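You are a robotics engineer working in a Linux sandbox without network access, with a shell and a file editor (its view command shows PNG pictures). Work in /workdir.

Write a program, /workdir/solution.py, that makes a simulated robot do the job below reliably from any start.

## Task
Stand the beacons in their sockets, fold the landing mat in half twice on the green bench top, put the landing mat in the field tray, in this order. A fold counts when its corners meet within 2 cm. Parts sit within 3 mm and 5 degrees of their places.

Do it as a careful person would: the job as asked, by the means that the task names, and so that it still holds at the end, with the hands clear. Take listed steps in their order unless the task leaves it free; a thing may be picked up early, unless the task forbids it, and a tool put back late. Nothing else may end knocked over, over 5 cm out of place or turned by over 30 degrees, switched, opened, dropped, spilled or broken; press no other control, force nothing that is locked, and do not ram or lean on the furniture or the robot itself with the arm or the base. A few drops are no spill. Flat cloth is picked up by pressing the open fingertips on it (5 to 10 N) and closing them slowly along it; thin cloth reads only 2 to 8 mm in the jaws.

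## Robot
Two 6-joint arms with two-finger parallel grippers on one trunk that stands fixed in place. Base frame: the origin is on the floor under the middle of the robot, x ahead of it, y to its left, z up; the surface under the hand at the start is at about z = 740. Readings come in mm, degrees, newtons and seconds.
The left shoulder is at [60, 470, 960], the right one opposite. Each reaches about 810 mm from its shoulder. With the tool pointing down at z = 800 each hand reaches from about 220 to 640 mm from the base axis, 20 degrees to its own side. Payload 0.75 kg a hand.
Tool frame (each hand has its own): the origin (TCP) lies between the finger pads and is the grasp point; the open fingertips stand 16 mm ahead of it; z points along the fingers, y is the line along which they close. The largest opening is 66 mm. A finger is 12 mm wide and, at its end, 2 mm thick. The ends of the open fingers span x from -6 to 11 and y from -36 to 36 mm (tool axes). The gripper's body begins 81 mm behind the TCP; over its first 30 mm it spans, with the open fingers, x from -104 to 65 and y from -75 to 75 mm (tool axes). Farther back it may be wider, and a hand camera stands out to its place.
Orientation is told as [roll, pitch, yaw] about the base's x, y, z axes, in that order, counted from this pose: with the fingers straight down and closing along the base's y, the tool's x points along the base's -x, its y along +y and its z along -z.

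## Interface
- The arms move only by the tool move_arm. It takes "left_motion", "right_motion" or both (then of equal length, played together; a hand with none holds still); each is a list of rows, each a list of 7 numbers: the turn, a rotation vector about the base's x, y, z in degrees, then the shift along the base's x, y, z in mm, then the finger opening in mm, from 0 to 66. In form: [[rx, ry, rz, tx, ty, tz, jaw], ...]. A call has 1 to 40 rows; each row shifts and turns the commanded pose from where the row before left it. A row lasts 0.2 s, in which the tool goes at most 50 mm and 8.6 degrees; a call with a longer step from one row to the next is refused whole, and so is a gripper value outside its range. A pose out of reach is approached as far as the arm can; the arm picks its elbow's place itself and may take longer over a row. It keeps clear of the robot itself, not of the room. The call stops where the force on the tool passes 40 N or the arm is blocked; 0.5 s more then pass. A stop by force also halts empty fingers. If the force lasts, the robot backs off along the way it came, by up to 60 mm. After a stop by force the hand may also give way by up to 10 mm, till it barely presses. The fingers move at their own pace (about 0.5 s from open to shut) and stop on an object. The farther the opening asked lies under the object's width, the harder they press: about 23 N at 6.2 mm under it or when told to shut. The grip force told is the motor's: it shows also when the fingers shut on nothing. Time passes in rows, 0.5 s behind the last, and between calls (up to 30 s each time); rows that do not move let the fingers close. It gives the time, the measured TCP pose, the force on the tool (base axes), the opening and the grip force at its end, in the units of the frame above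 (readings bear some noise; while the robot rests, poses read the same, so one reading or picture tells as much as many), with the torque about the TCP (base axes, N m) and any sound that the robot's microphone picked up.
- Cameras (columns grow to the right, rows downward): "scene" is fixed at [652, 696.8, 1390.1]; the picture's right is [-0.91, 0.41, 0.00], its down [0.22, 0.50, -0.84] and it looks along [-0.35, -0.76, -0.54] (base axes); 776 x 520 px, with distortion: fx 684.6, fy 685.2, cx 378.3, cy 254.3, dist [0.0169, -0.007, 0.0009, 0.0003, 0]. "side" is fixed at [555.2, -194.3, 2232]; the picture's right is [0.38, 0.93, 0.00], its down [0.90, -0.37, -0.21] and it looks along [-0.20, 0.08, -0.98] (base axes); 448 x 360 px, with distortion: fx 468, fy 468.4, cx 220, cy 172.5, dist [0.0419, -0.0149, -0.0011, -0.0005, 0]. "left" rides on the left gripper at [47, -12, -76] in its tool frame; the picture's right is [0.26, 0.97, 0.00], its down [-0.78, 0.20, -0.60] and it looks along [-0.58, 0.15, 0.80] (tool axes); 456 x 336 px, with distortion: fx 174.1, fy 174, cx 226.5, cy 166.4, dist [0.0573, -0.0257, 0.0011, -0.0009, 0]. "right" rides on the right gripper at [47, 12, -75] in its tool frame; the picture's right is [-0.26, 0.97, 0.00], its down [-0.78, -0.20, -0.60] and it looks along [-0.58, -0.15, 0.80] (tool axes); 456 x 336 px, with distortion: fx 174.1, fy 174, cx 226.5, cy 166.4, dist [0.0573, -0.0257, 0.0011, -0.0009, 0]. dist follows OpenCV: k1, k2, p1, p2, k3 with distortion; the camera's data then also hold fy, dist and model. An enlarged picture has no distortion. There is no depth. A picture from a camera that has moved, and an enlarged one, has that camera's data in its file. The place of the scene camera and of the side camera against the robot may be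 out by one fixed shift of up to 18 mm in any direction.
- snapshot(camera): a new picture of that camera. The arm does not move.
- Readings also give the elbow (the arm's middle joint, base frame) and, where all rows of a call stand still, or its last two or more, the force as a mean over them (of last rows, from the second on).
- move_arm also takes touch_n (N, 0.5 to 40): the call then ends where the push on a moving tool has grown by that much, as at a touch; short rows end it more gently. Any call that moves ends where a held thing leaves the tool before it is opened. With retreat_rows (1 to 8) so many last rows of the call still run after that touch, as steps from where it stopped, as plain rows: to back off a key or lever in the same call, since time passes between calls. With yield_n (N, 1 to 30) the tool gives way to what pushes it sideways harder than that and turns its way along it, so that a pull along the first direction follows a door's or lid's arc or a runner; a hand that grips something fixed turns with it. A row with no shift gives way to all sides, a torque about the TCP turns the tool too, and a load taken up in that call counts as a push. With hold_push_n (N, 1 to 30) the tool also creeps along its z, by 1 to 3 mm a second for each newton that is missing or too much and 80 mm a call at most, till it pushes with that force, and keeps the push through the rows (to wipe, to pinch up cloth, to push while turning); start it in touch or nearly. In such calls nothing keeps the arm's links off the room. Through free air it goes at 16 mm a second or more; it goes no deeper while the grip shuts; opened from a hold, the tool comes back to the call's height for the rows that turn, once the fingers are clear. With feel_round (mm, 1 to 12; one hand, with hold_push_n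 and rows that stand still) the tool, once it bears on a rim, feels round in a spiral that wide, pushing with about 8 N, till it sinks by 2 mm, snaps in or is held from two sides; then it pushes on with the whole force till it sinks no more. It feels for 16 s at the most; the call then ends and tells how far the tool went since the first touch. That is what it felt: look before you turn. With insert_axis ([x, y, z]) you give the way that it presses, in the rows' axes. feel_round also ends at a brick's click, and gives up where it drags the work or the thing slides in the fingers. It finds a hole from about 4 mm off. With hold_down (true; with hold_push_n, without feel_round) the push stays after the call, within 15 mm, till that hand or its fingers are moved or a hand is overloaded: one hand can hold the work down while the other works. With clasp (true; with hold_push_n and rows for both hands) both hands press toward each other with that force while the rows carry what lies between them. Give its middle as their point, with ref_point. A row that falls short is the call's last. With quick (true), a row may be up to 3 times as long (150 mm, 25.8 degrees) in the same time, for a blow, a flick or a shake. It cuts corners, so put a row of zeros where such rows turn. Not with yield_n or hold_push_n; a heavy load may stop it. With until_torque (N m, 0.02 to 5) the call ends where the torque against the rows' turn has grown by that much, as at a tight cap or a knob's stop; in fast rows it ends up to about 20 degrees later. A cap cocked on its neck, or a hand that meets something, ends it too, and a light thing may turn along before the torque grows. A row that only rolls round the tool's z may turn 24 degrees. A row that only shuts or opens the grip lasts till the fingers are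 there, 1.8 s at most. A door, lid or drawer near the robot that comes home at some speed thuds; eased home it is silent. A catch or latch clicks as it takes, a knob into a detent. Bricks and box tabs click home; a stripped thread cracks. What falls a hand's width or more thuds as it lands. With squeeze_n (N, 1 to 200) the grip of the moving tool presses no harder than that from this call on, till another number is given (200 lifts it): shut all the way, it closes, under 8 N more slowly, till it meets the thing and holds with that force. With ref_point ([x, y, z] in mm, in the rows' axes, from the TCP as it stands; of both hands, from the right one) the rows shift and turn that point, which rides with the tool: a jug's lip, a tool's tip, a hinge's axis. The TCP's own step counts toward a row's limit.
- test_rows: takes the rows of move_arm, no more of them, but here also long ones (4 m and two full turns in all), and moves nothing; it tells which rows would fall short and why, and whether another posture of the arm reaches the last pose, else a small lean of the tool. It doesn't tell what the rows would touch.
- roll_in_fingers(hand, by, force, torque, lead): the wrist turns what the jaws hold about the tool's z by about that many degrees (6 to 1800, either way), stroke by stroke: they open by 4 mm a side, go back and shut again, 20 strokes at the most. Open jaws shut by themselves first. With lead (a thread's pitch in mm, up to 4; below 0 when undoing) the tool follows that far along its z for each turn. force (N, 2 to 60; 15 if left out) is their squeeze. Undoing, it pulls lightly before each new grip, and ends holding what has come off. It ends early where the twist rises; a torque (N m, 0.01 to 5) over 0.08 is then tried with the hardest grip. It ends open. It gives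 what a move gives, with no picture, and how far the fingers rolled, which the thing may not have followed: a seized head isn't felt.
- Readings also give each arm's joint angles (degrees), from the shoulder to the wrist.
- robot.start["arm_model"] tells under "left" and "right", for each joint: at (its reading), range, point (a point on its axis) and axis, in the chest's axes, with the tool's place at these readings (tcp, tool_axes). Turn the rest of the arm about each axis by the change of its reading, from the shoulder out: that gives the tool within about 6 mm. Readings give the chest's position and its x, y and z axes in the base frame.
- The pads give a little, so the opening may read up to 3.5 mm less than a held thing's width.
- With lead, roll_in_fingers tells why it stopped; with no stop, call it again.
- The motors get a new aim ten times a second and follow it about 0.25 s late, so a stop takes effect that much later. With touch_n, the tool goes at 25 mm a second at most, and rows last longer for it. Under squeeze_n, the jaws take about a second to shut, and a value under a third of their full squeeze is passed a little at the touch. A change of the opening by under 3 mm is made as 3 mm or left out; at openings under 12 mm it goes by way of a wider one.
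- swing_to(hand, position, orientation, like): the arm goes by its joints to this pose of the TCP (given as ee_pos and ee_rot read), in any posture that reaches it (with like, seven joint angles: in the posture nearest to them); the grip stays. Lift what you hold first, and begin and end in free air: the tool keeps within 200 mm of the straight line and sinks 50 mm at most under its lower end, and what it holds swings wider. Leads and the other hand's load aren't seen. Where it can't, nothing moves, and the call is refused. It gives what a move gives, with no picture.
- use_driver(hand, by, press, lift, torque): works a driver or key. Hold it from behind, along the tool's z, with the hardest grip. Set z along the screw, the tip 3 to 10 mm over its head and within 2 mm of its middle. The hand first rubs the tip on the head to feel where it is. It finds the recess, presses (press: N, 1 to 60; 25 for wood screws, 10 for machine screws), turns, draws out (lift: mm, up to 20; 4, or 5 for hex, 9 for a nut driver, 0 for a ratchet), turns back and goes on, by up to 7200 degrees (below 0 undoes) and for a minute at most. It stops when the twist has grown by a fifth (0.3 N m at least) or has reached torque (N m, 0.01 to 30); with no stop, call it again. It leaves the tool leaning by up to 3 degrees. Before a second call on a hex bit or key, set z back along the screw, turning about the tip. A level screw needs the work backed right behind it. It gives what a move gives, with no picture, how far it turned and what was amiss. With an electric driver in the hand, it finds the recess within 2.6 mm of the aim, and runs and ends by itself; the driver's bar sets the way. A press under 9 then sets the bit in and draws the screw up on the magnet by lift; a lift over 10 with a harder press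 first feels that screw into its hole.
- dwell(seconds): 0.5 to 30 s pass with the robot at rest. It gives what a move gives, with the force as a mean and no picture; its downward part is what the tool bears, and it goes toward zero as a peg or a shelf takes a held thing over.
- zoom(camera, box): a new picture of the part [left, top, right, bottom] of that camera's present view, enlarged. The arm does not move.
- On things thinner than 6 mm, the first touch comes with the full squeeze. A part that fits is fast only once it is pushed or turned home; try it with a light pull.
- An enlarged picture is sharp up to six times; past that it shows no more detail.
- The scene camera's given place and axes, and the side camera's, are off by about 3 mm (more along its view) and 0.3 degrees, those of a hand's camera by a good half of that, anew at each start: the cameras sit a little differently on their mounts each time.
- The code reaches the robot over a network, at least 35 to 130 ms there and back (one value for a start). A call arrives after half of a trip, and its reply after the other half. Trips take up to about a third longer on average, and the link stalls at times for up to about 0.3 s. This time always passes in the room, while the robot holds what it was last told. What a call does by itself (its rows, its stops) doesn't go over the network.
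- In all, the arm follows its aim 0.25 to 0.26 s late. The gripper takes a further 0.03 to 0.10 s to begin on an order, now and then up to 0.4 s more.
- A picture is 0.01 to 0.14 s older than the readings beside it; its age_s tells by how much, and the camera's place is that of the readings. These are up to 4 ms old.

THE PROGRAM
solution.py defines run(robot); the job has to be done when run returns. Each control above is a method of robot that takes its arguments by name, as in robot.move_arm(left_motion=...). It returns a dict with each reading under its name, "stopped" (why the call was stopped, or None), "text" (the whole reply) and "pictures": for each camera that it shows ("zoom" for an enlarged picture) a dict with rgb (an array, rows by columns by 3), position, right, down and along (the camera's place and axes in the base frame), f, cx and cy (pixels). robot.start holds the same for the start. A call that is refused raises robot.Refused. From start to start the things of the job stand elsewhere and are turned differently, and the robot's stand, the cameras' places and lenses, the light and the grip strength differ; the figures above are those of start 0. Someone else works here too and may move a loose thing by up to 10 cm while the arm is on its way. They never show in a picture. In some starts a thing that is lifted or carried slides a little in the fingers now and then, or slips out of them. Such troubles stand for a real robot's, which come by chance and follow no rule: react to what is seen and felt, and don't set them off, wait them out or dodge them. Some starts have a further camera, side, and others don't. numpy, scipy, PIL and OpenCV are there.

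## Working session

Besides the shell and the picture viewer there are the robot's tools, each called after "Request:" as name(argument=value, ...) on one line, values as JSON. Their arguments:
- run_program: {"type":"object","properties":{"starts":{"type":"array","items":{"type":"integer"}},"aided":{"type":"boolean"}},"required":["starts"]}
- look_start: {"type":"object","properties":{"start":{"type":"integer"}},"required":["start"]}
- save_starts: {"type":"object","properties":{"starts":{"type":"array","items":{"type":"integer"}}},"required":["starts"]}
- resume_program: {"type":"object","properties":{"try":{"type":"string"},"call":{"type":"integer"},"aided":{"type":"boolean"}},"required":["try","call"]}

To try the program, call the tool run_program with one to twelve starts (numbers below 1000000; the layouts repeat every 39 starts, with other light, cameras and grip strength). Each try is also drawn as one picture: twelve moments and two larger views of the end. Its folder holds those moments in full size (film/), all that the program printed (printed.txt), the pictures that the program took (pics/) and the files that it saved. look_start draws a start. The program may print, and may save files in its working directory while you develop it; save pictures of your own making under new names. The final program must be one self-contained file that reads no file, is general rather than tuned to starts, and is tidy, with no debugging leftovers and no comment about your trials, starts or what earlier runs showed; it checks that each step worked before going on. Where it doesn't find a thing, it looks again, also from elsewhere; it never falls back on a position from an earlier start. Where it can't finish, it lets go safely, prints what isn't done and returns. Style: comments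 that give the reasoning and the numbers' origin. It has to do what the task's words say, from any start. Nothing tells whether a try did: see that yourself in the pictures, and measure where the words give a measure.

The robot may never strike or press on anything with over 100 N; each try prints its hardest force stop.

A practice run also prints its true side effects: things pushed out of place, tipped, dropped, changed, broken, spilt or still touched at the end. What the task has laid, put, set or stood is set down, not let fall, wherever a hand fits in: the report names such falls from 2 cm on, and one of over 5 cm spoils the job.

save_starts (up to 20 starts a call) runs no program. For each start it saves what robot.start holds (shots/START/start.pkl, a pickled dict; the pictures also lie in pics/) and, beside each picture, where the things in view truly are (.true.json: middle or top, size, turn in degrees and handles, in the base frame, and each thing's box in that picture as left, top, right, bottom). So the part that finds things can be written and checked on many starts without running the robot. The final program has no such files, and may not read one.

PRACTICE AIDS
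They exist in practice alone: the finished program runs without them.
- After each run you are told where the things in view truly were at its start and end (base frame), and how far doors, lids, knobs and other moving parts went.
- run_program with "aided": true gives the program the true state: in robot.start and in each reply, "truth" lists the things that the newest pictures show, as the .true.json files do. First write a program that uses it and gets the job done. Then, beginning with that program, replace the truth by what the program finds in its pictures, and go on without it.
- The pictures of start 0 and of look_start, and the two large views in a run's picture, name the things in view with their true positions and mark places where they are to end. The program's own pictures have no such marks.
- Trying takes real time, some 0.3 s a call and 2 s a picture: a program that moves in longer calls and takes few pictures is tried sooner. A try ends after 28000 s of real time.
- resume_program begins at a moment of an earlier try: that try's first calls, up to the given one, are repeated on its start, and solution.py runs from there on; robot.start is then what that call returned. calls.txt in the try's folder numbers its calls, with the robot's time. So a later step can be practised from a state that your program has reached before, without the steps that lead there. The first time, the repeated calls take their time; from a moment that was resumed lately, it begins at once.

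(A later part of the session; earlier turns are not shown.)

```bash
cd /workdir && cat src/50_pinch.py src/60_fold.py
```

```text
# ---------------------------------------------------------------- taking hold of cloth

PINCH_JAWS = 46.0      # narrower pinches only push the cloth together; wider ones crease more of it
OUTSIDE = 4.0          # the outer finger stands on the bench, this far off the edge
INSET = 13.0           # from a corner along its edge: the whole 12 mm finger stays on the cloth
CLOTH = 0.3            # held cloth reads 0.6 mm or more, empty jaws read 0
PUSH = 8.0             # the task's 5 to 10 N
INNER_BEARS = 0.17     # N m: the push on a fingertip 23 mm off the middle gives 0.2 and more


class Hold(NamedTuple):
    """A pinch across an edge of the cloth, `inset` from a corner's tip (0: no corner is near).
    The hand looks along the edge, and comes down with its outer finger lower by `tilt`."""
    tip: np.ndarray
    along: np.ndarray
    inward: np.ndarray
    inset: float = INSET
    lean: float = 0.0
    jaws: float = PINCH_JAWS
    tilt: float = 3.5
    floor: float = BENCH
    on_edge: bool = True
    outside: float = OUTSIDE

    @property
    def edge(self):
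        return self.tip + self.inset * self.along

    @property
    def bite(self):
        """The length of cloth that the pinch takes up."""
        return self.jaws - self.outside

    @property
    def axis(self):
        """Turning about this lowers the inner finger."""
        return at_height(left_of(self.inward), 0)

    def pose(self, height=0.0, more_tilt=0.0):
        middle = self.edge + self.on_edge * (self.jaws / 2 - self.outside) * self.inward
        R = turn(-(self.tilt + more_tilt) * self.axis) @ tool_axes(heading_of(self.along), self.lean)
        return tips_at(at_height(middle, self.floor + height), R)

    def within_reach(self, side):
        """The same pinch with the least lean that lets the arm get there."""
        return min((self._replace(lean=lean) for lean in range(-40, 46, 5)),
                   key=lambda hold: abs(hold.lean) + 20 * max(0, 18 - reach_to_spare(side, hold.pose())))


def corner_near(view, guess, outward, radius):
    """The point of the mat's outline near `guess` that lies farthest `outward`; None if the
    picture doesn't show one with bench round it."""
    plan = Plan([view], guess - 150, guess + 150)
    outline = Mat(plan).outline
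    if outline is None or not (norm(outline - guess) < radius).any():
        return None
    near = outline[norm(outline - guess) < radius]
    tip = near[(near @ outward).argmax()].astype(float)
    save_plan('corner', plan, [outline], [guess, tip]); say('  corner d%d' % DEV['n'], rnd(tip), 'was', rnd(guess))  #DEV
    seen = plan.at(morph(plan.known, cv2.MORPH_ERODE, 3), [tip])[0] > 0.5
    return tip if seen and norm(tip - guess) < radius - 3 else None


def edge_near(view, hold):
    """The hold, shifted so that its outer finger just misses the outermost layer."""
    plan = Plan([view], hold.edge - 110, hold.edge + 110)
    outline = Mat(plan).outline
    if outline is None or not hold.on_edge:
        return hold
    save_plan('edge', plan, [outline], [hold.edge])  #DEV
    across, along = (outline - hold.edge) @ hold.inward, (outline - hold.edge) @ hold.along
    near = (np.abs(along) < 9) & (np.abs(across) < 25) & (plan.at(morph(plan.known, cv2.MORPH_ERODE, 3), outline) > 0.5)
    if near.sum() < 8:
        return hold
    say('  edge d%d off %.1f' % (DEV['n'], np.percentile(across[near], 20)))  #DEV
    return hold._replace(tip=hold.tip + np.percentile(across[near], 20) * hold.inward)


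class Pincher:
    """Pinches edges of the mat with one hand or with both at once."""

    def __init__(self, rig, room):
        self.rig, self.room = rig, room

    def pinch(self, holds, level=True):
        rig = self.rig
        holds = self.come_down(holds)
        self.level(holds) if level else self.press(holds, 3.0)
        if DEV.get('down'): brief(rig, 'DOWN', list(holds)[-1])  #DEV
        rig.play({side: [(np.zeros(3), np.zeros(3), jaw) for jaw in (*(hold.jaws - np.arange(4, 25, 4)), 0, 0)]
                  for side, hold in holds.items()}, hold_push_n=PUSH if level else 3.0, insert_axis=DOWN)
        if DEV.get('down'): brief(rig, 'SHUT %.1f' % rig.opening(list(holds)[-1]), list(holds)[-1])  #DEV
        self.room.forget_mat()
        return holds

    def take(self, holds, level=True):
        """Pinch and ease off the bench. Returns the holds, with the insets as they came out."""
        rig, taken = self.rig, {}
        for attempt in range(3):
            wanted = self.pinch({side: hold for side, hold in holds.items() if side not in taken}, level or attempt > 0)
            insets = {side: (rig.tips(side)[:2] - hold.tip) @ hold.along for side, hold in wanted.items()}
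            weak = [side for side in wanted if rig.readings[side + "_finger_force"] < 12]
            if weak:      # the gripper stopped at the first touch
                rig.play({side: [(np.zeros(3), np.zeros(3), jaw) for jaw in (3.5, 0.0)] for side in weak})
            rig.rise(wanted, 20, 12.0)
            say('PINCH', [(s, rig.opening(s), rig.readings[s + '_finger_force'], rnd(insets[s]), rnd(rig.tips(s))) for s in wanted])  #DEV
            taken.update({side: hold._replace(inset=insets[side]) for side, hold in wanted.items()
                          if rig.opening(side) > CLOTH})
            if len(taken) == len(holds):
                return taken
            holds = {**holds, **wanted}
        raise Trouble("the mat could not be pinched")

    def come_down(self, holds):
        """Close in on the edges by the hands' own pictures. The hands only sink and untilt, since
        the joints' friction shifts a hand whenever it reverses."""
        rig, room = self.rig, self.room
        rig.rise(holds, 70)
        rig.go({side: hold.pose(80, 2) for side, hold in holds.items()}, step=48.0,
               jaws={side: hold.jaws for side, hold in holds.items()}, squeeze_n=20)
        for side, hold in holds.items():
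            view = rig.hand_view(side, room.marks)[0]
            tip = corner_near(view, hold.tip, -np.sign(hold.inset) * hold.along - hold.inward, 60) if hold.inset else None
            holds[side] = edge_near(view, hold) if tip is None else hold._replace(tip=tip)
        rig.go({side: hold.pose(45, 2) for side, hold in holds.items()})
        holds = {side: edge_near(rig.hand_view(side, room.marks)[0], hold) for side, hold in holds.items()}
        for height, tilt in ((28, 1.5), (20, 1.0), (15, 0.5), (12, 0.0)):
            rig.go({side: hold.pose(height, tilt) for side, hold in holds.items()})
        return holds

    def press(self, sides, push=PUSH):
        """The soft arm needs some 25 mm of creep to cross the gap and build up the push."""
        rig = self.rig
        for _ in range(3):
            if not rig.hold_still(sides, 13, hold_push_n=push, hold_down=True, insert_axis=DOWN):
                break

    def level(self, holds):
        """A pinch needs both fingertips down, which takes the closing line level within a degree;
        the readings don't tell it that well. So each hand lands on its outer finger and rolls
        until the torque shows that the inner one bears."""
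        rig = self.rig
        self.press(holds)
        rolls, rolled = dict.fromkeys(holds, 0.7), dict.fromkeys(holds, 0)
        for _ in range(18):
            rig.play({side: [(rolls[side] * hold.axis, np.zeros(3), hold.jaws)] + [(np.zeros(3), np.zeros(3), hold.jaws)] * 2
                      for side, hold in holds.items()}, hold_push_n=PUSH, hold_down=True, insert_axis=DOWN)
            for side, hold in holds.items():
                bears = np.array(rig.readings[side + "_torque"]) @ hold.axis < -INNER_BEARS
                DEV.setdefault('T' + side, []).append((rnd(np.degrees(np.arcsin(rig.pose(side).R[:, 2] @ at_height(hold.inward, 0))), 1), rnd(100 * np.array(rig.readings[side + "_torque"]) @ hold.axis)))  #DEV
                if rolls[side] < 0:
                    rolls[side] = 0.7
                elif rolls[side] and bears:      # at the very first step it may have borne all along
                    rolls[side] = 0.0 if rolled[side] else -3.5
                rolled[side] += 1
            if not any(rolls.values()):
                break
        for side in holds:      # the touch also tells the hand's true height
            say('  LEVEL', side, 'z', rnd(rig.tips(side)[2] - BENCH, 1), 'off', rnd((rig.tips(side)[:2] - holds[side].edge) @ holds[side].inward - holds[side].on_edge * (holds[side].jaws / 2 - holds[side].outside), 1), DEV.pop('T' + side))  #DEV
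            rig.error[side] = rig.error[side].shifted((holds[side].floor - rig.tips(side)[2]) * UP)


# ---------------------------------------------------------------- steps 2 and 3: the mat

OPEN_EDGE = 300.0      # x of the strip's open edge: a hand that leans there clears the robot's stand
MIDLINE = -50.0        # y of the strip's middle: both hands can reach it


def on_outline(mat, point, outward):
    """Where the line from a point leaves the mat."""
    d = mat.outline - point
    return point + np.max(d[np.abs(d @ left_of(outward)) < 3] @ outward) * outward


class Folding:
    """Spreads the mat, folds it twice and takes it to the tray. The mat lies rumpled, with a
    corner turned over, so it is first hung up by its near edge and laid down flat."""

    def __init__(self, rig, room):
        self.rig, self.room = rig, room
        self.pincher = Pincher(rig, room)

    def look(self, *region):
        self.rig.park()
        mat = self.room.look_at_mat(*region)
        if mat.outline is None:
            raise Trouble("the mat was not found")
        return mat

    def move(self, poses, **options):
        """Carry the mat through a list of poses of both hands."""
        self.rig.follow({side: [pose[side] for pose in poses] for side in poses[0]}, **options)
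        self.check(poses[0])

    def check(self, sides):
        if any(self.rig.opening(side) < CLOTH for side in sides):
            raise Trouble("the mat slipped out of the fingers")

    # ---- spreading

    @staticmethod
    def near_holds(mat):
        corners = sorted(sorted(mat.corners(), key=lambda c: c.tip[0])[:2], key=lambda c: -c.tip[1])
        return {side: Hold(c.tip, way(heading_of(c.inward) - 45 * OUTWARD[side]),
                           way(heading_of(c.inward) + 45 * OUTWARD[side]), jaws={'left': 54.0, 'right': PINCH_JAWS}[side]).within_reach(side)
                for side, c in zip(SIDES, corners)}

    def draw_clear(self, mat, holds, lack):
        """Draw the mat away from the robot's stand by a fingertip on its far side; pushing it
        would crease it."""
        rig = self.rig
        far = sorted(sorted(mat.corners(), key=lambda c: c.tip[0])[2:], key=lambda c: -c.tip[1])
        point = far[0].tip + 85 * unit(far[1].tip - far[0].tip) + 26 * unit(holds["left"].tip - far[0].tip)
        pull = unit(sum(max(lack[side], 0) * unit(point - holds[side].tip) for side in SIDES))
        pull = at_height(pull * (max(lack.values()) + 22) / pull[0], 0)
        point = at_height(point, BENCH + 1)
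        pose = tips_at(point, reaching("left", point + pull, tool_axes(heading_of(point - SHOULDER["left"]))).R)
        rig.go({"left": pose.shifted(100 * UP)}, step=48.0, jaws={"left": 14})
        rig.hand_view("left", self.room.marks)
        for height in (45, 16):
            rig.go({"left": pose.shifted(height * UP)})
        rig.hold_still(["left"], 10, hold_push_n=4, insert_axis=DOWN)
        rig.go({"left": rig.pose("left").shifted(pull)}, step=10.0, hold_push_n=4, insert_axis=DOWN)
        rig.rise(["left"], 80, 30.0)
        say('PREDRAG', rnd(list(lack.values())), rnd(point), rnd(pull))  #DEV

    def take_near_edge(self):
        for _ in range(4):
            mat = self.look()
            holds = self.near_holds(mat)
            lack = {side: 9 - stand_clearance(hold.pose()) for side, hold in holds.items()}
            if max(lack.values()) < 0:
                return self.pincher.take(holds)
            self.draw_clear(mat, holds, lack)
        raise Trouble("the mat lies too close to the robot")

    @staticmethod
    def abreast(span, x, height):
        """Both hands side by side, `span` apart, as they hold the mat's full width."""
        return {side: reaching(side, np.array([x, MIDLINE + out * span / 2, BENCH + height]), tool_axes(-90 * out))
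                for side, out in OUTWARD.items()}

    def carry(self, span, points, step):
        self.move([self.abreast(span, *point) for point in points], step=step)

    def spread(self, span):
        """Hang the mat up, far out, and draw it toward the robot so that it lands edge first."""
        rig = self.rig
        self.move([{side: rig.pose(side).shifted([30, 0, 130]) for side in SIDES}], step=30.0)
        self.move([self.abreast(span - 20, 420, 300), self.abreast(span - 10, 490, 375), self.abreast(span, 590, 365)], step=30.0)
        rig.hold_still(SIDES, 5)
        self.carry(span, ((487, 285), (390, 220), (290, 130)), 25.0)

    # ---- folding

    def let_go(self, jaws):
        self.rig.set_jaws(dict.fromkeys(SIDES, jaws))
        self.rig.rise(SIDES, 90, 20.0)

    def fold_once(self):
        rig = self.rig
        holds = self.take_near_edge()
        span = MAT - sum(hold.inset for hold in holds.values()) - 3
        self.spread(span)
        dev_state(rig, 'LAID')  #DEV
        if DEV['f1'] == 'mid':
            return self.fold_by_middle(span)
        self.carry(span, ((255, 250), (OPEN_EDGE - 68, 365)), 20.0)
        rig.hold_still(SIDES, 6)
        dev_state(rig, 'HANG1')  #DEV
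        self.carry(span, ((OPEN_EDGE + 35, 285), (OPEN_EDGE + 132, 220), (OPEN_EDGE + 210, 150)), 25.0)
        dev_state(rig, 'HALF', (230, -270), (420, 170))  #DEV
        targets = {side: np.array([OPEN_EDGE, MIDLINE + out * (MAT / 2 - 5)]) for side, out in OUTWARD.items()}
        tabs = {side: hold.inset for side, hold in holds.items()}
        half = (MAT - holds["left"].bite) / 2

        def over(back, height):
            edge = targets["left"] - targets["right"]
            along, extra = unit(edge), max(0.0, norm(edge) - sum(tabs.values()) - span - 3) / 2
            return {side: reaching(side, at_height(targets[side] - out * (tabs[side] + extra) * along - back * left_of(along), BENCH + height),
                                   tool_axes(heading_of(-out * along))) for side, out in OUTWARD.items()}

        def arc(angle):
            forward, height = (half - 14) * way(angle)
            return half - forward, height

        for points, radius in (((arc(100), arc(80)), 80), ((arc(50),), 45), (((36, 58),), 22)):
            self.move([over(*point) for point in points], step=22.0)
            for side, out in OUTWARD.items():
                tip = corner_near(rig.hand_view(side)[0], targets[side], np.array([-1.0, out]), radius)
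                targets[side] = targets[side] if tip is None else tip
                say('AIM', side, tip is not None, rnd(targets[side]), 'nearest true', rnd(min(own()[:, :2] - targets[side], key=norm)))  #DEV
        self.move([over(10, 30)], step=18.0)
        self.move([over(4, 13)])
        rig.settle(over(4, 8), within=2.5, degrees=2, tries=2)
        dev_state(rig, 'BEFORE', hands=['right'])  #DEV
        self.let_go(12)

    def fold_by_middle(self, span):
        rig = self.rig
        self.carry(span, ((270, 60), (268, 14)), 20.0)
        rig.settle(self.abreast(span, 268, 8), within=3, degrees=2, tries=2)
        dev_state(rig, 'BEFORE')  #DEV
        self.let_go(12)
        mat = self.look((200, -320), (680, 220))
        dev_state(rig, 'FLAT', (240, -250), (620, 150))  #DEV
        corners = sorted((c.tip for c in mat.corners()), key=lambda p: -p[1])
        holds = {}
        for side, ends in zip(SIDES, (corners[:2], corners[2:])):
            near, far = sorted(ends, key=lambda p: p[0])
            lengthwise = unit(far - near)
            inward = -OUTWARD[side] * left_of(lengthwise)
            holds[side] = Hold(on_outline(mat, (near + far) / 2, -inward) + 13 * inward, inward, lengthwise, 0.0, jaws=54.0, on_edge=False).within_reach(side)
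        self.pincher.take(holds)
        say('  mids', rnd((own()[0] + own()[3]) / 2), rnd((own()[1] + own()[2]) / 2))  #DEV
        span = norm((rig.tips("left") - rig.tips("right"))[:2]) + 2
        x = (rig.tips("left")[0] + rig.tips("right")[0]) / 2
        self.carry(span, ((x, 80), (x - 30, 165), (OPEN_EDGE - 60, 165)), 20.0)
        rig.hold_still(SIDES, 4)
        dev_state(rig, 'HANG1')  #DEV
        self.carry(span, ((OPEN_EDGE + 10, 112), (OPEN_EDGE + 65, 72), (OPEN_EDGE + 118, 30)), 20.0)
        rig.settle(self.abreast(span, OPEN_EDGE + 135, 10), within=4, degrees=3, tries=2)
        dev_state(rig, 'LAID1')  #DEV
        self.let_go(20)

    def middle_holds(self, strip, lift):
        """The strip is only 155 mm wide. The right hand stands near its crease; the left leans in
        from the robot's side, as far as it takes to clear the right."""
        corners = sorted((c.tip for c in strip.corners()), key=lambda p: p[1])
        (open_r, crease_r), (open_l, crease_l) = (sorted(two, key=lambda p: p[0]) for two in (corners[:2], corners[2:]))
        lengthwise = unit(crease_l + open_l - crease_r - open_r)
        across = -left_of(lengthwise)
        near, far = (open_l + open_r) / 2 + DEV['depth'] * across, on_outline(strip, (crease_l + crease_r) / 2, across) - 15 * across

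        def holds(left, right):
            return {"left": Hold(near, across, lengthwise, 0.0, left, DEV['midjaws'], on_edge=False),
                    "right": Hold(far, across, lengthwise, 0.0, right, 54.0, on_edge=False)}

        def margin(holds):
            left, right = (hold.pose() for hold in holds.values())
            return min(gap_between(left, right) - 14, gap_between(left, right.shifted(lift * UP)) - 14, stand_clearance(left),
                       reach_to_spare("left", left), reach_to_spare("right", right), 14)

        holds = max((holds(left, right) for right in range(0, -21, -4) for left in range(16, 43, 2)), key=margin)
        say('F2 holds', rnd([h.edge for h in holds.values()]), [h.lean for h in holds.values()], 'margin', rnd(margin(holds)), 'gap', rnd(gap_between(holds["left"].pose(), holds["right"].pose(lift))), 'spare', rnd([reach_to_spare(s, holds[s].pose()) for s in SIDES]), 'stand', rnd(stand_clearance(holds['left'].pose())), 'true mid', rnd((own()[0] + own()[1]) / 2), rnd((own()[2] + own()[3]) / 2))  #DEV
        return holds

    def fold_again(self, strip):
        rig = self.rig
        holds = self.middle_holds(strip, DEV['lift'])
        rig.go({"left": holds["left"].pose(130).shifted([0, 200, 0]), "right": holds["right"].pose(130)}, step=48.0)
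        self.pincher.take({"right": holds["right"]})
        rig.rise(["right"], DEV['lift'], 12.0)
        dev_state(rig, 'RIDGE', holds['left'].edge - [40, 190], holds['left'].edge + [150, 190])  #DEV
        self.pincher.take({"left": holds["left"]})
        dev_state(rig, 'BOTH')  #DEV
        span, (x, y) = norm((rig.tips("left") - rig.tips("right"))[:2]) + 3, rig.tips("left")[:2]

        def both(y, height):
            return {side: reaching(side, np.array([x + (side == "right") * span, y, BENCH + height]), tool_axes(0, holds[side].lean), True)
                    for side in SIDES}

        self.move([both(y, 70)], step=20.0)
        self.move([both(y, 165), both(60, 165)], step=25.0)
        rig.settle(both(60, 165), within=4, degrees=3, tries=2)
        dev_state(rig, 'HANG2', (x - 60, 0), (x + 160, 120))  #DEV
        for y, height in ((5, 120), (-50, 80), (-105, 34)):
            self.move([both(y, height)], step=20.0)
        rig.settle(both(-120, 12), within=4, degrees=3, tries=2)
        dev_state(rig, 'LAID2')  #DEV
        self.let_go(20)

    def squeeze(self, tip, inward, jaws, floor=BENCH, sides=SIDES):
        """With the outer finger on a corner that stands out, shut the fingers."""
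        rig = self.rig
        options = [(side, Hold(tip + jaws / 2 * inward, sense * left_of(inward), inward, 0.0, jaws=jaws, tilt=0.0, floor=floor, on_edge=False).within_reach(side))
                   for side in sides for sense in (1, -1) if sense * left_of(inward) @ unit(tip - SHOULDER[side][:2]) > -0.3]
        side, hold = min(options, key=lambda o: abs(o[1].lean) + 20 * max(0, 18 - reach_to_spare(o[0], o[1].pose())))
        self.pincher.press(self.pincher.come_down({side: hold}))
        brief(rig, 'DOWN %s %s %.0f off %s tilt %.1f T %.2f' % (side, rnd(inward, 2), jaws, rnd(rig.tips(side)[:2] - hold.edge), np.degrees(np.arcsin(rig.pose(side).R[:, 2] @ at_height(inward, 0))), np.array(rig.readings[side + "_torque"]) @ hold.axis), side)  #DEV
        rig.play({side: [(np.zeros(3), np.zeros(3), jaw) for jaw in (*np.arange(jaws - 4, 13, -4), 0, 0)]},
                 hold_push_n=PUSH, insert_axis=DOWN)
        brief(rig, 'SHUT %.1f' % rig.opening(side), side)  #DEV
        rig.rise([side], floor - BENCH + 9, 10.0)
        rig.set_jaws({side: 14})
        rig.rise([side], 70, 20.0)
        self.room.forget_mat()

    # ---- into the tray

    def stow(self, packet):
        """Taken by its last crease, the packet trails with its layers in place."""
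        rig, room = self.rig, self.room
        corners = sorted((c.tip for c in packet.corners()), key=lambda p: p[1])
        near, far = sorted(corners[:2], key=lambda p: p[0])
        along = way(np.clip(heading_of(far - near), -25, 25))
        inward = left_of(along)
        depth = (np.mean(corners[2:], 0) - (near + far) / 2) @ inward
        room.look_at_tray()
        self.pincher.take({"right": Hold((near + far) / 2, along, inward, 0.0, jaws=34.0, tilt=0.0, outside=6.0).within_reach("right")}, level=False)
        tray, start = room.tray, rig.tips("right")[:2] - room.tray.middle
        start = np.array([start @ tray.ahead, start @ left_of(tray.ahead)])
        end = np.array([12.0, -(depth / 2 + 12)])

        def at(left, height):
            ahead = np.interp(left, (end[1], start[1]), (end[0], start[0]))
            return {"right": tips_at(at_height(tray.middle + ahead * tray.ahead + left * left_of(tray.ahead), BENCH + height),
                                     tool_axes(heading_of(tray.ahead)))}

        dev_state(rig, 'SPINE'); report('S0=')  #DEV
        rig.rise(["right"], 22)
        self.move([at(min(235, start[1] - 10), 26), at(150, 54), at(0, 54), at(end[1] + 15, 36)], step=15.0)
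        rig.settle(at(end[1], 16), within=3, degrees=2)
        rig.set_jaws({"right": 20})
        rig.rise(["right"], 90, 20.0)
```

```bash
cd /workdir && cat dev/old_60_027.py | sed -n 1,330p
```

```text
# ---------------------------------------------------------------- steps 2 and 3: the mat

OUTWARD = {"left": 1, "right": -1}
MIDLINE = -55.0        # y of the first fold: both hands can then reach the strip's right end
PLEAT = PINCH_JAWS - 2 * OUTSIDE       # the length of cloth that a pinch takes up


class Folding:
    """Spreads the mat, folds it twice and takes it to the tray. The mat lies rumpled, with a
    corner turned over, so it is first hung up by its near edge and laid down flat."""

    def __init__(self, rig, room):
        self.rig, self.room = rig, room
        self.pincher = Pincher(rig, room)

    def look(self, *region):
        self.rig.park()
        mat = self.room.look_at_mat(*region)
        if mat.outline is None:
            raise Trouble("the mat was not found")
        return mat

    def move(self, poses, **options):
        """Carry the mat through a list of poses of both hands."""
        self.rig.follow({side: [pose[side] for pose in poses] for side in poses[0]}, **options)
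        self.check(poses[0])

    def check(self, sides):
        if any(self.rig.opening(side) < CLOTH for side in sides):
            raise Trouble("the mat slipped out of the fingers")

    # ---- spreading

    @staticmethod
    def near_holds(mat):
        corners = sorted(sorted(mat.corners(), key=lambda c: c.tip[0])[:2], key=lambda c: -c.tip[1])
        return {side: Hold(c.tip, way(heading_of(c.inward) - 45 * OUTWARD[side]),
                           way(heading_of(c.inward) + 45 * OUTWARD[side]), jaws=54.0 if side == "left" else PINCH_JAWS).within_reach(side)
                for side, c in zip(SIDES, corners)}

    def draw_clear(self, mat, holds, lack):
        """Draw the mat away from the robot's stand by a fingertip on its far side; pushing it
        would crease it."""
        rig = self.rig
        far = sorted(sorted(mat.corners(), key=lambda c: c.tip[0])[2:], key=lambda c: -c.tip[1])
        point = far[0].tip + 85 * unit(far[1].tip - far[0].tip) + 26 * unit(holds["left"].tip - far[0].tip)
        pull = unit(sum(max(lack[side], 0) * unit(point - holds[side].tip) for side in SIDES))
        pull = at_height(pull * (max(lack.values()) + 22) / pull[0], 0)
        point = at_height(point, BENCH + 1)
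        pose = tips_at(point, reaching("left", point + pull, tool_axes(heading_of(point - SHOULDER["left"]))).R)
        rig.go({"left": pose.shifted(100 * UP)}, step=48.0, jaws={"left": 14})
        rig.hand_view("left", self.room.marks)
        for height in (45, 16):
            rig.go({"left": pose.shifted(height * UP)})
        rig.hold_still(["left"], 10, hold_push_n=4, insert_axis=DOWN)
        rig.go({"left": rig.pose("left").shifted(pull)}, step=10.0, hold_push_n=4, insert_axis=DOWN)
        rig.rise(["left"], 80, 30.0)
        say('PREDRAG', rnd(list(lack.values())), rnd(point), rnd(pull))  #DEV

    def take_near_edge(self):
        for _ in range(4):
            mat = self.look()
            holds = self.near_holds(mat)
            lack = {side: 9 - stand_clearance(hold.pose()) for side, hold in holds.items()}
            if max(lack.values()) < 0:
                return self.pincher.take(holds)
            self.draw_clear(mat, holds, lack)
        raise Trouble("the mat lies too close to the robot")

    def spread(self, span):
        """Hang the mat up, far out, and draw it toward the robot so that it lands edge first."""
        def both(x, height, slack=0.0, aside=0.0):
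            return {side: reaching(side, np.array([x, MIDLINE + aside + out * (span - slack) / 2, BENCH + height]),
                                   tool_axes(-90 * out)) for side, out in OUTWARD.items()}

        self.move([{side: self.rig.pose(side).shifted([30, 0, 130]) for side in SIDES}], step=30.0)
        self.move([both(420, 300, 20), both(500, 375, 10), both(610, 365)], step=30.0)
        self.rig.hold_still(SIDES, 5)
        self.move([both(505, 285), both(295, 150), both(240, 140)], step=25.0)
        dev_state(self.rig, 'LAID', (350, -160), (560, 340))  #DEV

    # ---- folding

    def fold_over(self, targets, insets, span):
        """Lay the held corners on `targets`, along an arc about the crease that is to form."""
        rig, radius = self.rig, (MAT - PLEAT) / 2

        def over(back, height):
            along = unit(targets["left"] - targets["right"])
            extra = max(0.0, norm(targets["left"] - targets["right"]) - sum(insets.values()) - span) / 2
            return {side: reaching(side, at_height(targets[side] - out * (insets[side] + extra) * along
                                                   + (back - DEV['beyond'][side]) * left_of(along), BENCH + height),
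                                   tool_axes(heading_of(-out * along))) for side, out in OUTWARD.items()}

        def arc(angle):
            forward, height = (radius - 14) * way(angle)
            return over(radius - forward, height)

        for angles, reach in (((100, 80), 80), ((50,), 45)):
            self.move([arc(angle) for angle in angles], step=25.0)
            along = unit(targets["left"] - targets["right"])
            for side, out in OUTWARD.items():
                view = rig.hand_view(side)[0]
                tip = corner_near(view, targets[side], out * along - left_of(along), reach)
                targets[side] = targets[side] if tip is None else tip
                say('AIM', side, tip is not None, rnd(targets[side]), 'nearest true', rnd(min(own()[:, :2] - targets[side], key=norm)))  #DEV
        self.move([arc(28), over(5, 32)], step=18.0)
        self.move([over(0, 17)])
        rig.settle(over(0, 9), within=2.5, degrees=2, tries=2)
        self.check(SIDES)
        DEV['tips'] = {s: rig.tips(s) for s in SIDES}; dev_state(rig, 'BEFORE', hands=['right']); say('  aim', rnd(list(targets.values())), 'insets', rnd(list(insets.values())))  #DEV
        rig.set_jaws(dict.fromkeys(SIDES, 10))
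        back = at_height(left_of(unit(targets["left"] - targets["right"])), 0)
        rig.go({side: rig.pose(side).shifted(36 * back) for side in SIDES}, step=9.0)
        rig.rise(SIDES, 90, 20.0)
        return (targets["left"] + targets["right"]) / 2

    def fold_once(self):
        holds = self.take_near_edge()
        insets = {side: hold.inset for side, hold in holds.items()}
        span = MAT - sum(insets.values()) - 3
        self.spread(span)
        targets = {side: np.array([455.0, MIDLINE + 172 * out]) for side, out in OUTWARD.items()}
        return self.fold_over(targets, {side: inset + 1 for side, inset in insets.items()}, span + 3)

    def middle_holds(self, strip, lower_edge):
        """The strip is only 160 mm wide. The right hand stands upright near its open edge; the left
        leans in from the robot's side, as far as it takes to clear the right."""
        corners = sorted((c.tip for c in strip.corners()), key=lambda p: p[1])
        (crease_r, open_r), (crease_l, open_l) = sorted(corners[:2], key=lambda p: p[0]), sorted(corners[2:], key=lambda p: p[0])
        lengthwise = unit(crease_l + open_l - crease_r - open_r)
        across = -left_of(lengthwise)

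        def on_outline(point, sense):
            d = strip.outline - point
            return point + sense * np.max(sense * d[np.abs(d @ lengthwise) < 3] @ across) * across

        near, far = on_outline((crease_l + crease_r) / 2, -1) + 16 * across, on_outline((open_l + open_r) / 2, 1)
        far = far - (24 + np.clip((far - lower_edge) @ across, 0, 20)) * across
        near, far = near + DEV['shift'] * lengthwise, far + DEV['shift'] * lengthwise
        for lean in range(14, 46, 2):
            holds = {"left": Hold(near, across, lengthwise, 0.0, lean, DEV['midjaws'], on_edge=False),
                     "right": Hold(far, across, lengthwise, 0.0, -max(0, lean - 28) / 2, DEV['midjaws'], on_edge=False)}
            if gap_between(holds["left"].pose(), holds["right"].pose()) > 24:
                break
        say('F2 holds', rnd([h.edge for h in holds.values()]), lean, 'gap', rnd(gap_between(holds["left"].pose(), holds["right"].pose())), 'spare', rnd([reach_to_spare(s, holds[s].pose()) for s in SIDES]), 'stand', rnd(stand_clearance(holds['left'].pose())), 'true mid', rnd((own()[0] + own()[1]) / 2), rnd((own()[2] + own()[3]) / 2))  #DEV
        return holds

    def fold_again(self, strip, lower_edge):
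        rig = self.rig
        holds = self.middle_holds(strip, lower_edge)
        rig.go({side: hold.pose(130).shifted([0, 110 * OUTWARD[side], 0]) for side, hold in holds.items()}, step=48.0)
        holds = self.pincher.take(holds)
        span, (x, y) = norm((rig.tips("left") - rig.tips("right"))[:2]) + DEV['taut'], rig.tips("left")[:2]

        def both(y, height):
            return {side: reaching(side, np.array([x + (side == "right") * span, y, BENCH + height]), tool_axes(0, holds[side].lean), side == "right")
                    for side in SIDES}

        self.move([both(y, 70)], step=20.0)
        self.move([both(y, 160), both(60, 160)], step=25.0)
        rig.settle(both(60, 160), within=4, degrees=3, tries=2)
        dev_state(rig, 'HANG2')  #DEV
        for y, height in ((5, 120), (-50, 80), (-105, 34)):
            self.move([both(y, height)], step=20.0)
        rig.settle(both(-120, 12), within=4, degrees=3, tries=2)
        dev_state(rig, 'LAID2')  #DEV
        rig.set_jaws(dict.fromkeys(SIDES, 20))
        rig.rise(SIDES, 90, 20.0)

    def close_corners(self, packet, side, kind, floor=BENCH):
        rig = self.rig
        corners = [c.tip for c in packet.corners()]
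        k = int(np.argmax(np.sum(corners, 1)))
        tip, (spine, crease) = corners[k], (corners[k - 1], corners[(k + 1) % 4])
        diagonal = unit(unit(tip - spine) + unit(tip - crease))
        a, b = way(heading_of(diagonal) + 45), way(heading_of(diagonal) - 45)
        near = packet.outline[norm(packet.outline - tip) < 40]
        hull = np.max(near @ a) * a + np.max(near @ b) * b
        jaws = DEV['gjaws']
        if kind[0] == 'd':
            hold = Hold(tip, -left_of(diagonal), -diagonal, 0.0, jaws=jaws, outside=-5.0)
        elif kind[0] == 'v':
            hold = Hold(hull - 24 * diagonal, diagonal, left_of(diagonal), 0.0, jaws=jaws, on_edge=False)
        elif kind[0] == 'x':
            hold = Hold(hull - 16 * a, a if side == "right" else -a, -b, 0.0, jaws=jaws, outside=-5.0 if kind[1:] else 4.0)
        else:
            hold = Hold(hull - 16 * b, b, -a, 0.0, jaws=jaws, outside=-5.0 if kind[1:] else 4.0)
        hold = hold._replace(floor=floor).within_reach(side)
        say('G', kind, 'tip', rnd(tip), 'hull', rnd(hull), 'edge', rnd(hold.edge), 'lean', hold.lean)  #DEV
        self.pincher.pinch({side: hold})
        rig.rise([side], floor - BENCH + 10, 12.0)
        rig.set_jaws({side: 16})
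        rig.rise([side], 80, 20.0)

    # ---- into the tray

    def stow(self, packet):
        """Taken by its last crease, the packet trails with its layers in place."""
        rig, room = self.rig, self.room
        corners = sorted((c.tip for c in packet.corners()), key=lambda p: p[1])
        near, far = sorted(corners[:2], key=lambda p: p[0])
        along = way(np.clip(heading_of(far - near), -25, 25))
        inward = left_of(along)
        depth = (np.mean(corners[2:], 0) - (near + far) / 2) @ inward
        room.look_at_tray()
        self.pincher.take({"right": Hold((near + far) / 2, along, inward, 0.0, jaws=DEV['sjaws'], tilt=0.0, outside=6.0).within_reach("right")}, level=False)
        tray = room.tray

        def at(left, height):
            return {"right": tips_at(at_height(tray.middle + left * left_of(tray.ahead), BENCH + height), tool_axes(heading_of(tray.ahead)))}

        end = -(depth / 2 + 5)
        dev_state(rig, 'SPINE')  #DEV
        rig.rise(["right"], 25)
        self.move([at(235, 30), at(160, 58), at(0, 58), at(end + 15, 38)], step=15.0)
        rig.settle(at(end, 16), within=3, degrees=2)
        rig.set_jaws({"right": 20})
        rig.rise(["right"], 90, 20.0)
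```

```bash
cd /workdir && cat dev/old_60_030.py; cat dev/e22.py; cat src/05_dev.py
```

```text
# ---------------------------------------------------------------- steps 2 and 3: the mat

OUTWARD = {"left": 1, "right": -1}
MIDLINE = 72.0         # y of the first fold: both hands can then reach the strip's right end


class Folding:
    """Spreads the mat, folds it twice and takes it to the tray. The mat lies rumpled, with a
    corner turned over, so it is first hung up by its near edge and laid down flat."""

    def __init__(self, rig, room):
        self.rig, self.room = rig, room
        self.pincher = Pincher(rig, room)

    def look(self, *region):
        self.rig.park()
        mat = self.room.look_at_mat(*region)
        if mat.outline is None:
            raise Trouble("the mat was not found")
        return mat

    def move(self, poses, **options):
        """Carry the mat through a list of poses of both hands."""
        self.rig.follow({side: [pose[side] for pose in poses] for side in poses[0]}, **options)
        self.check(poses[0])

    def check(self, sides):
        if any(self.rig.opening(side) < CLOTH for side in sides):
            raise Trouble("the mat slipped out of the fingers")

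    # ---- spreading

    @staticmethod
    def near_holds(mat):
        corners = sorted(sorted(mat.corners(), key=lambda c: c.tip[0])[:2], key=lambda c: -c.tip[1])
        return {side: Hold(c.tip, way(heading_of(c.inward) - 45 * OUTWARD[side]),
                           way(heading_of(c.inward) + 45 * OUTWARD[side]), DEV['inset'], jaws=DEV['jaws1']).within_reach(side)
                for side, c in zip(SIDES, corners)}

    def draw_clear(self, mat, holds, lack):
        """Draw the mat away from the robot's stand by a fingertip on its far side; pushing it
        would crease it."""
        rig = self.rig
        far = sorted(sorted(mat.corners(), key=lambda c: c.tip[0])[2:], key=lambda c: -c.tip[1])
        point = far[0].tip + 85 * unit(far[1].tip - far[0].tip) + 26 * unit(holds["left"].tip - far[0].tip)
        pull = unit(sum(max(lack[side], 0) * unit(point - holds[side].tip) for side in SIDES))
        pull = at_height(pull * (max(lack.values()) + 22) / pull[0], 0)
        point = at_height(point, BENCH + 1)
        pose = tips_at(point, reaching("left", point + pull, tool_axes(heading_of(point - SHOULDER["left"]))).R)
        rig.go({"left": pose.shifted(100 * UP)}, step=48.0, jaws={"left": 14})
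        rig.hand_view("left", self.room.marks)
        for height in (45, 16):
            rig.go({"left": pose.shifted(height * UP)})
        rig.hold_still(["left"], 10, hold_push_n=4, insert_axis=DOWN)
        rig.go({"left": rig.pose("left").shifted(pull)}, step=10.0, hold_push_n=4, insert_axis=DOWN)
        rig.rise(["left"], 80, 30.0)
        say('PREDRAG', rnd(list(lack.values())), rnd(point), rnd(pull))  #DEV

    def take_near_edge(self):
        for _ in range(4):
            mat = self.look()
            holds = self.near_holds(mat)
            lack = {side: 9 - stand_clearance(hold.pose()) for side, hold in holds.items()}
            if max(lack.values()) < 0:
                return self.pincher.take(holds)
            self.draw_clear(mat, holds, lack)
        raise Trouble("the mat lies too close to the robot")

    def spread(self, span):
        """Hang the mat up, far out, and draw it toward the robot so that it lands edge first."""
        def both(x, height, slack=0.0):
            return {side: reaching(side, np.array([x, MIDLINE + out * (span - slack) / 2, BENCH + height]),
                                   tool_axes(-90 * out)) for side, out in OUTWARD.items()}

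        self.move([{side: self.rig.pose(side).shifted([30, 0, 130]) for side in SIDES}], step=30.0)
        self.move([both(420, 300, 20), both(490, 375, 10), both(575, 365)], step=30.0)
        self.rig.hold_still(SIDES, 5)
        self.move([both(472, 285), both(270, 150), both(208, 140)], step=25.0)
        dev_state(self.rig, 'LAID', (350, -160), (560, 340))  #DEV

    # ---- folding

    def fold_over(self, targets, length, over):
        """Lay the held edge on the far one, along an arc about the crease that is to form.
        `targets` are the far corners, each with its way out, for the hands that look for them;
        `over(back, height)` gives both poses that far short of the targets."""
        rig = self.rig

        def arc(angle):
            forward, height = (length / 2 - 14) * way(angle)
            return length / 2 - forward, height

        for points, reach in (((arc(100), arc(80)), 80), ((arc(50),), 45), (((36, 58),), 22)):
            self.move([over(*point) for point in points], step=22.0)
            for side, (guess, outward) in targets.items():
                tip = corner_near(rig.hand_view(side)[0], guess, outward, reach)
                targets[side] = guess if tip is None else tip, outward
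                say('AIM', side, tip is not None, rnd(targets[side][0]), 'nearest true', rnd(min(own()[:, :2] - targets[side][0], key=norm)))  #DEV
        self.move([over(DEV["flop"] + 4, 30)], step=18.0)
        self.move([over(DEV['flop'], 14)])
        rig.settle(over(DEV['flop'], DEV['low']), within=2.5, degrees=2, tries=2)
        self.check(SIDES)
        dev_state(rig, 'BEFORE', hands=list(targets)); say('  aim', rnd([t[0] for t in targets.values()]))  #DEV
        rig.set_jaws(dict.fromkeys(SIDES, 10))
        if DEV['wipe']:
            ahead = over(DEV['flop'] - DEV['wipe'], DEV['low'])
            rig.go(ahead, step=9.0)
            dev_state(rig, 'WIPED')  #DEV
        rig.rise(SIDES, 90, 20.0)

    def fold_once(self):
        holds = self.take_near_edge()
        insets = {side: hold.inset + 1 for side, hold in holds.items()}
        span = MAT + 2 - sum(insets.values())
        self.spread(span - 3)
        targets = {side: (np.array([420.0, MIDLINE + 172 * out]), np.array([1.0, out])) for side, out in OUTWARD.items()}

        def over(back, height):
            edge = targets["left"][0] - targets["right"][0]
            along, extra = unit(edge), max(0.0, norm(edge) - sum(insets.values()) - span) / 2
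            return {side: reaching(side, at_height(targets[side][0] - out * (insets[side] + extra) * along
                                                   + back * left_of(along), BENCH + height),
                                   tool_axes(heading_of(-out * along))) for side, out in OUTWARD.items()}

        self.fold_over(targets, MAT - holds["left"].bite, over)

    def end_holds(self, strip):
        """The strip is only 155 mm wide. The right hand stands on its open corner; the left leans
        in from the robot's side to the crease, as far as it takes to clear the right."""
        corners = sorted((c.tip for c in strip.corners()), key=lambda p: p[1])
        (crease, pair), far_end = sorted(corners[:2], key=lambda p: p[0]), corners[2:]
        lengthwise = unit(sum(far_end) - crease - pair)
        across = -left_of(lengthwise)

        def holds(left, right):
            return {"left": Hold(crease + 15 * across, across, lengthwise, 0.0, left, DEV['jaws2'], outside=3.0),
                    "right": Hold(pair, across, lengthwise, -15.0, right, DEV['jaws2'], outside=3.0)}

        def margin(holds):
            poses = {side: hold.pose() for side, hold in holds.items()}
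            return min(gap_between(*poses.values()) - 10, stand_clearance(poses["left"]),
                       *(reach_to_spare(*item) + 5 for item in poses.items()), 16)

        holds = max((holds(left, right) for right in range(0, -21, -4) for left in range(16, 43, 2)), key=margin)
        say('F2 holds', rnd([h.edge for h in holds.values()]), [h.lean for h in holds.values()], 'gap', rnd(gap_between(holds["left"].pose(), holds["right"].pose())), 'spare', rnd([reach_to_spare(s, holds[s].pose()) for s in SIDES]), 'stand', rnd(stand_clearance(holds['left'].pose())))  #DEV
        return holds

    def fold_again(self, strip):
        """The right hand cannot reach the strip's left end, so the strip is first drawn to the right."""
        rig = self.rig
        holds = self.end_holds(strip)
        rig.go({side: hold.pose(130).shifted([0, 110 * OUTWARD[side], 0]) for side, hold in holds.items()}, step=48.0)
        DEV['down'] = True  #DEV
        holds = self.pincher.take(holds)
        DEV['down'] = False; brief(rig, 'EASED', 'right')  #DEV
        hold, grip = holds["right"], rig.tips("right")[:2]
        offsets = {"left": 0.985 * (rig.tips("left")[:2] - grip), "right": 0.0}

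        def both(point, height):
            return {side: reaching(side, at_height(point + offsets[side], BENCH + height),
                                   tool_axes(heading_of(hold.along), holds[side].lean), sideways=True) for side in SIDES}

        drawn = grip - (grip[1] + 168) * hold.inward
        self.move([both((grip + drawn) / 2, 60), both(drawn, 120)], step=20.0)
        dev_state(rig, 'DRAWN', hands=['right'])  #DEV
        targets = {"right": (drawn + 215 * hold.inward - hold.inset * hold.along, hold.inward + hold.along)}
        self.fold_over(targets, MAT - 8 - hold.bite,
                       lambda back, height: both(targets["right"][0] + hold.inset * hold.along - back * hold.inward, height))

    def squeeze(self, tip, inward, by, floor=BENCH, sides=SIDES):
        """With the outer finger on a corner that stands out, close the fingers by `by`."""
        rig, jaws = self.rig, float(np.clip(by + 12, 46, 62))
        options = [(side, Hold(tip + jaws / 2 * inward, sense * left_of(inward), inward, 0.0, jaws=jaws, floor=floor, on_edge=False).within_reach(side))
                   for side in sides for sense in (1, -1) if sense * left_of(inward) @ unit(tip - SHOULDER[side][:2]) > -0.3]
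        side, hold = min(options, key=lambda o: abs(o[1].lean) + 20 * max(0, 18 - reach_to_spare(o[0], o[1].pose())))
        self.pincher.level(self.pincher.come_down({side: hold}))
        brief(rig, 'DOWN %s %s %.0f' % (side, rnd(inward, 2), jaws), side)  #DEV
        rest = max(jaws - by, 12.0)
        rig.play({side: [(np.zeros(3), np.zeros(3), jaw) for jaw in (*np.arange(jaws - 4, rest + 2, -4), rest, rest, rest)]},
                 hold_push_n=PUSH, insert_axis=DOWN)
        brief(rig, 'SHUT %.0f' % rig.opening(side), side)  #DEV
        rig.rise([side], 70, 20.0)
        self.room.forget_mat()

    # ---- into the tray

    def stow(self, packet, outward):
        """Taken by its last crease, the packet trails with its layers in place."""
        rig, room = self.rig, self.room
        corners = sorted((c.tip for c in packet.corners()), key=lambda p: p @ outward)
        near, far = sorted(corners[:2], key=lambda p: -p @ left_of(outward))
        along = way(heading_of(outward) - 90 + np.clip(wrap(heading_of(far - near) - heading_of(outward) + 90), -25, 25))
        inward = left_of(along)
        depth = (np.mean(corners[2:], 0) - (near + far) / 2) @ inward
        room.look_at_tray()
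        self.pincher.take({"right": Hold((near + far) / 2, along, inward, 0.0, jaws=DEV['sjaws'], tilt=0.0, outside=6.0).within_reach("right")}, level=False)
        tray = room.tray

        def at(left, height):
            return {"right": tips_at(at_height(tray.middle + left * left_of(tray.ahead), BENCH + height), tool_axes(heading_of(tray.ahead)))}

        end = -(depth / 2 + 5)
        dev_state(rig, 'SPINE')  #DEV
        rig.rise(["right"], 25)
        if DEV['over'] > 50: self.move([at(235, 30), at(160, 58), at(0, 58), at(end + 15, 38)], step=15.0)
        else: self.move([at(200, 20), at(150, 44), at(90, 44), at(40, 26), at(end + 15, 22)], step=15.0)
        rig.settle(at(end, 16), within=3, degrees=2)
        rig.set_jaws({"right": 20})
        rig.rise(["right"], 90, 20.0)
STARTS = [1, 17, 3, 6, 7, 20, 11, 14, 16, 19, 24, 33]
def run(robot):
    try: job(robot)
    except Trouble as t: say('GAVE UP', t); print('GAVE UP', t)
def job(robot):
    n = STARTS.index(which(robot)); DEV['quiet'] = True
    DEV['jaws1'] = 54.0; DEV['inset'] = (13.0, 9.0)[n // 6]; DEV['sjaws'] = 32.0; DEV['over'] = (58, 44)[n // 2 % 2]
    DEV['low'], DEV['flop'], DEV['wipe'] = ((9, 12, 36), (4, 18, 48))[n % 2]
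    DEV['jaws2'] = (66.0, 56.0)[n // 3 % 2]
    second = ((11, 14, 40), (6, 22, 54), (9, 3, 0))[n % 3]
    say('VAR inset', DEV['inset'], 'low', DEV['low'], 'jaws2', DEV['jaws2'], 'second', second, 'over', DEV['over'])
    rig = Rig(robot); room = Room(rig); room.survey(); set_frame(room, room.look_at_mat())
    Beacons(rig, room).run(); say('BEACONS done', rig.readings['clock'])
    f = Folding(rig, room)
    f.fold_once()
    strip = f.look((200, -200), (600, 320)); t = own(); dev_state(rig, 'F1', (270, -140), (490, 250))
    say('FOLD1 err', rnd(t[0] - t[3]), rnd(t[1] - t[2]), 'open', opened())
    DEV['low'], DEV['flop'], DEV['wipe'] = second
    f.fold_again(strip)
    def look(tag, low=(200, -260), high=(560, 200)):
        packet = f.look(low, high); c = packet.outline.mean(0); dev_state(rig, tag, c - 110, c + 110); report(tag + '='); return packet
    packet = look('F2')
    if spread(own()) > 80: raise Trouble('fold 2')
    f.stow(packet, way(90)); c = room.tray.middle; look('IN', c - 140, c + 140)
import pickle, os, time, re
DEV = dict(calls=0, n=0, truth=None, quiet=False)
def rnd(v, k=0):
    import numpy as np
    v = np.round(np.asarray(v, float), k)
    return (v.astype(int) if k == 0 else v).tolist()
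def say(*a):
    with open('log.txt', 'a') as f: print(*a, file=f)
def log_move(rig, rows, options):
    r = rig.readings; out = []
    for h in rows:
        P = rig.pose(h); e = Rotation.from_matrix(P.R @ FINGERS_DOWN).as_euler('xyz', degrees=True)
        out.append(('%s %s %s F%s o%.1f g%.0f' % (h[0], rnd(P.p, 1), rnd(e, 1), rnd(r[h + '_force']), r[h + '_opening'], r[h + '_finger_force'])).replace(', ', ','))
    DEV['calls'] += 1
    n = len(next(iter(rows.values())))
    if r['clock'] - DEV.get('clock', 0) < 0.2 * n + 0.3 or 'short' in r['text'] or 'left the' in r['text']: say('  TEXT', n, 'rows:', ' / '.join(l for l in r['text'].splitlines() if not re.match(r'(left_|right_|chest|clock)', l))[:400])
    DEV['clock'] = r['clock']
    say(' %d t=%.0f' % (DEV['calls'], r['clock']), ' | '.join(out), ' '.join(k for k in options if k != 'insert_axis'), (r['stopped'] or '')[:110], r.get('sound') or '')
def log_truth(reply):
    DEV['calls'] += 1
    t = reply.get('truth')
    if t:
        t = t['things'] if isinstance(t, dict) else t
        DEV['truth'] = t
        for m in t:
            if m['name'] == 'landing mat' and m['own_corners'] != DEV.get('mat'):
                DEV['mat'] = m['own_corners']; say('  TRUE mat', rnd(m['own_corners']), 'top', m['top_z'], 'open', m['lies_open'])
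def log_fit(rig, side, view, marks, fit):
    say(('  fit d%d %s %s %s sd%s %d/%d' % (DEV['n'] + 1, side, rnd(fit.turn, 1), rnd(fit.shift), rnd(fit.spread[:3], 1) + rnd(fit.spread[3:]), fit.met.sum(), fit.in_sight.sum())).replace(', ', ','))
    im = view.rgb.copy(); uv = marks_in_picture(view, marks)[1]
    for (u, v), ok in zip(uv[fit.in_sight], fit.met[fit.in_sight]): cv2.circle(im, (int(round(u)), int(round(v))), 1, (0, 0, 255) if ok else (255, 0, 255), -1)
    save('fit_' + side, im)
def save(name, im):
    DEV['n'] += 1
    cv2.imwrite('d%03d_%s.png' % (DEV['n'], name), np.clip(im, 0, 255).astype(np.uint8)[..., ::-1])
def save_plan(name, plan, lines=(), dots=()):
    im = np.clip(plan.rgb, 0, 255).astype(np.uint8)
    for l in lines: cv2.polylines(im, [np.round(np.asarray(l) - plan.low).astype(np.int32)], False, (0, 255, 255), 1)
    for d in dots: cv2.circle(im, tuple(int(x) for x in np.round(np.asarray(d)[:2] - plan.low)), 3, (255, 0, 255), -1)
    save(name, im.transpose(1, 0, 2)[::-1, ::-1])
def log_dome(view, foot, uv, offset):
    if norm(foot - view.eye) > 400: return
    say('  dome d%d' % (DEV['n'] + 1), rnd(foot, 1), 'n', len(offset), 'rms %.2f' % np.sqrt(np.mean(offset**2)))
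    if DEV['quiet']: return
    im = cv2.resize(view.rgb, None, fx=2, fy=2, interpolation=cv2.INTER_CUBIC)
    cv2.polylines(im, [np.round(silhouette(view, foot + BEACON) * 2 + 0.5).astype(np.int32)], True, (0, 255, 255), 1)
    for u, v in uv: cv2.circle(im, (int(round(2 * u + .5)), int(round(2 * v + .5))), 1, (0, 0, 255), -1)
    save('dome', im)
def own():
    """True corners in the program's frame."""
    t = np.array(DEV['mat'], float); (y0, d0), (y1, d1) = DEV['frame']
    t[:, :2] += d0 + np.outer((t[:, 1] - y0) / (y1 - y0), d1 - d0); t[:, 2] -= 740
    return t
def set_frame(room, mat):
    ty = min((-445, -495, -545), key=lambda y: abs(y - room.tray.origin[1])); c0 = np.array(DEV['mat'][0][:2])
    seen = min((c.tip for c in mat.corners()), key=lambda p: np.linalg.norm(p - c0)); d0 = room.tray.origin - [273, ty]
    DEV['frame'] = (ty, d0), (c0[1], (seen - c0 + d0) / 2 if np.linalg.norm(seen - c0 - d0) < 14 else d0); say('frame', rnd(d0), rnd(seen - c0))
def keep(tag, rig, views, **extra):
    DEV['k'] = DEV.get('k', 0) + 1
    d = dict(views=[{k: v for k, v in w.__dict__.items() if k not in ('smooth', 'masks', 'levels')} for w in views], own=own() if 'frame' in DEV and 'mat' in DEV else None,
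             tips={s: rig.tips(s) for s in SIDES}, R={s: rig.pose(s).R for s in SIDES}, **extra)
    pickle.dump(d, open('k%02d_%s.pkl' % (DEV['k'], tag), 'wb'))
def spread(t): return max(np.linalg.norm(p - q) for p in t for q in t)
def opened(): return [m for m in DEV['truth'] if m['name'] == 'landing mat'][0]['lies_open']
def dev_state(rig, tag, low=None, high=None, hands=()):
    views = [rig.fixed_view(n, box(low, high)) for n in rig.fixed] if low is not None else []
    views += [rig.hand_view(s)[0] for s in hands]
    if not views: views = [rig.fixed_view(next(iter(rig.fixed)))]
    keep(tag, rig, views); t = own()
    say(tag, rnd(t), 'tips', rnd([rig.tips(s) - [0, 0, 740] for s in SIDES]), 'far %d' % norm(t[2] - t[3]), 'open', opened())
def report(tag):
    t = own(); say(tag, rnd(t - [*t[:, :2].mean(0), 0]), 'at', rnd(t[:, :2].mean(0)), 'spread', rnd(spread(t)), 'flat', rnd(spread(t[:, :2])), 'open', opened())
LAY = {0: [235, 317], 1: [301, 219], 2: [263, 219], 3: [249, 216], 4: [242, 228], 5: [283, 242], 6: [208, 274], 7: [300, 297], 8: [257, 231], 9: [269, 239], 10: [345, 335], 11: [281, 293], 12: [201, 255], 13: [211, 231], 14: [307, 235], 15: [272, 247], 16: [251, 296], 17: [324, 262], 18: [315, 384], 19: [282, 221], 20: [311, 267], 21: [257, 369], 22: [222, 349], 23: [212, 223], 24: [341, 282], 25: [266, 253], 26: [334, 302], 27: [250, 227], 28: [202, 240], 29: [334, 375], 30: [252, 274], 31: [259, 214], 32: [218, 221], 33: [268, 329], 34: [344, 340], 35: [261, 271], 36: [222, 293], 37: [350, 337], 38: [238, 198]}
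def which(robot):
    t = robot.start['truth']; t = t['things'] if isinstance(t, dict) else t
    c = np.array([m for m in t if m['name'] == 'landing mat'][0]['own_corners'])[0, :2]
    return min(LAY, key=lambda k: norm(c - LAY[k]))
def brief(rig, tag, side):
    rig.hand_view(side); t = own(); say('  ' + tag, rnd(t - [*rig.tips(side)[:2], 0]), 'tips', rnd(rig.tips(side) - [0, 0, 740]), 'spread', rnd(spread(t)))
```

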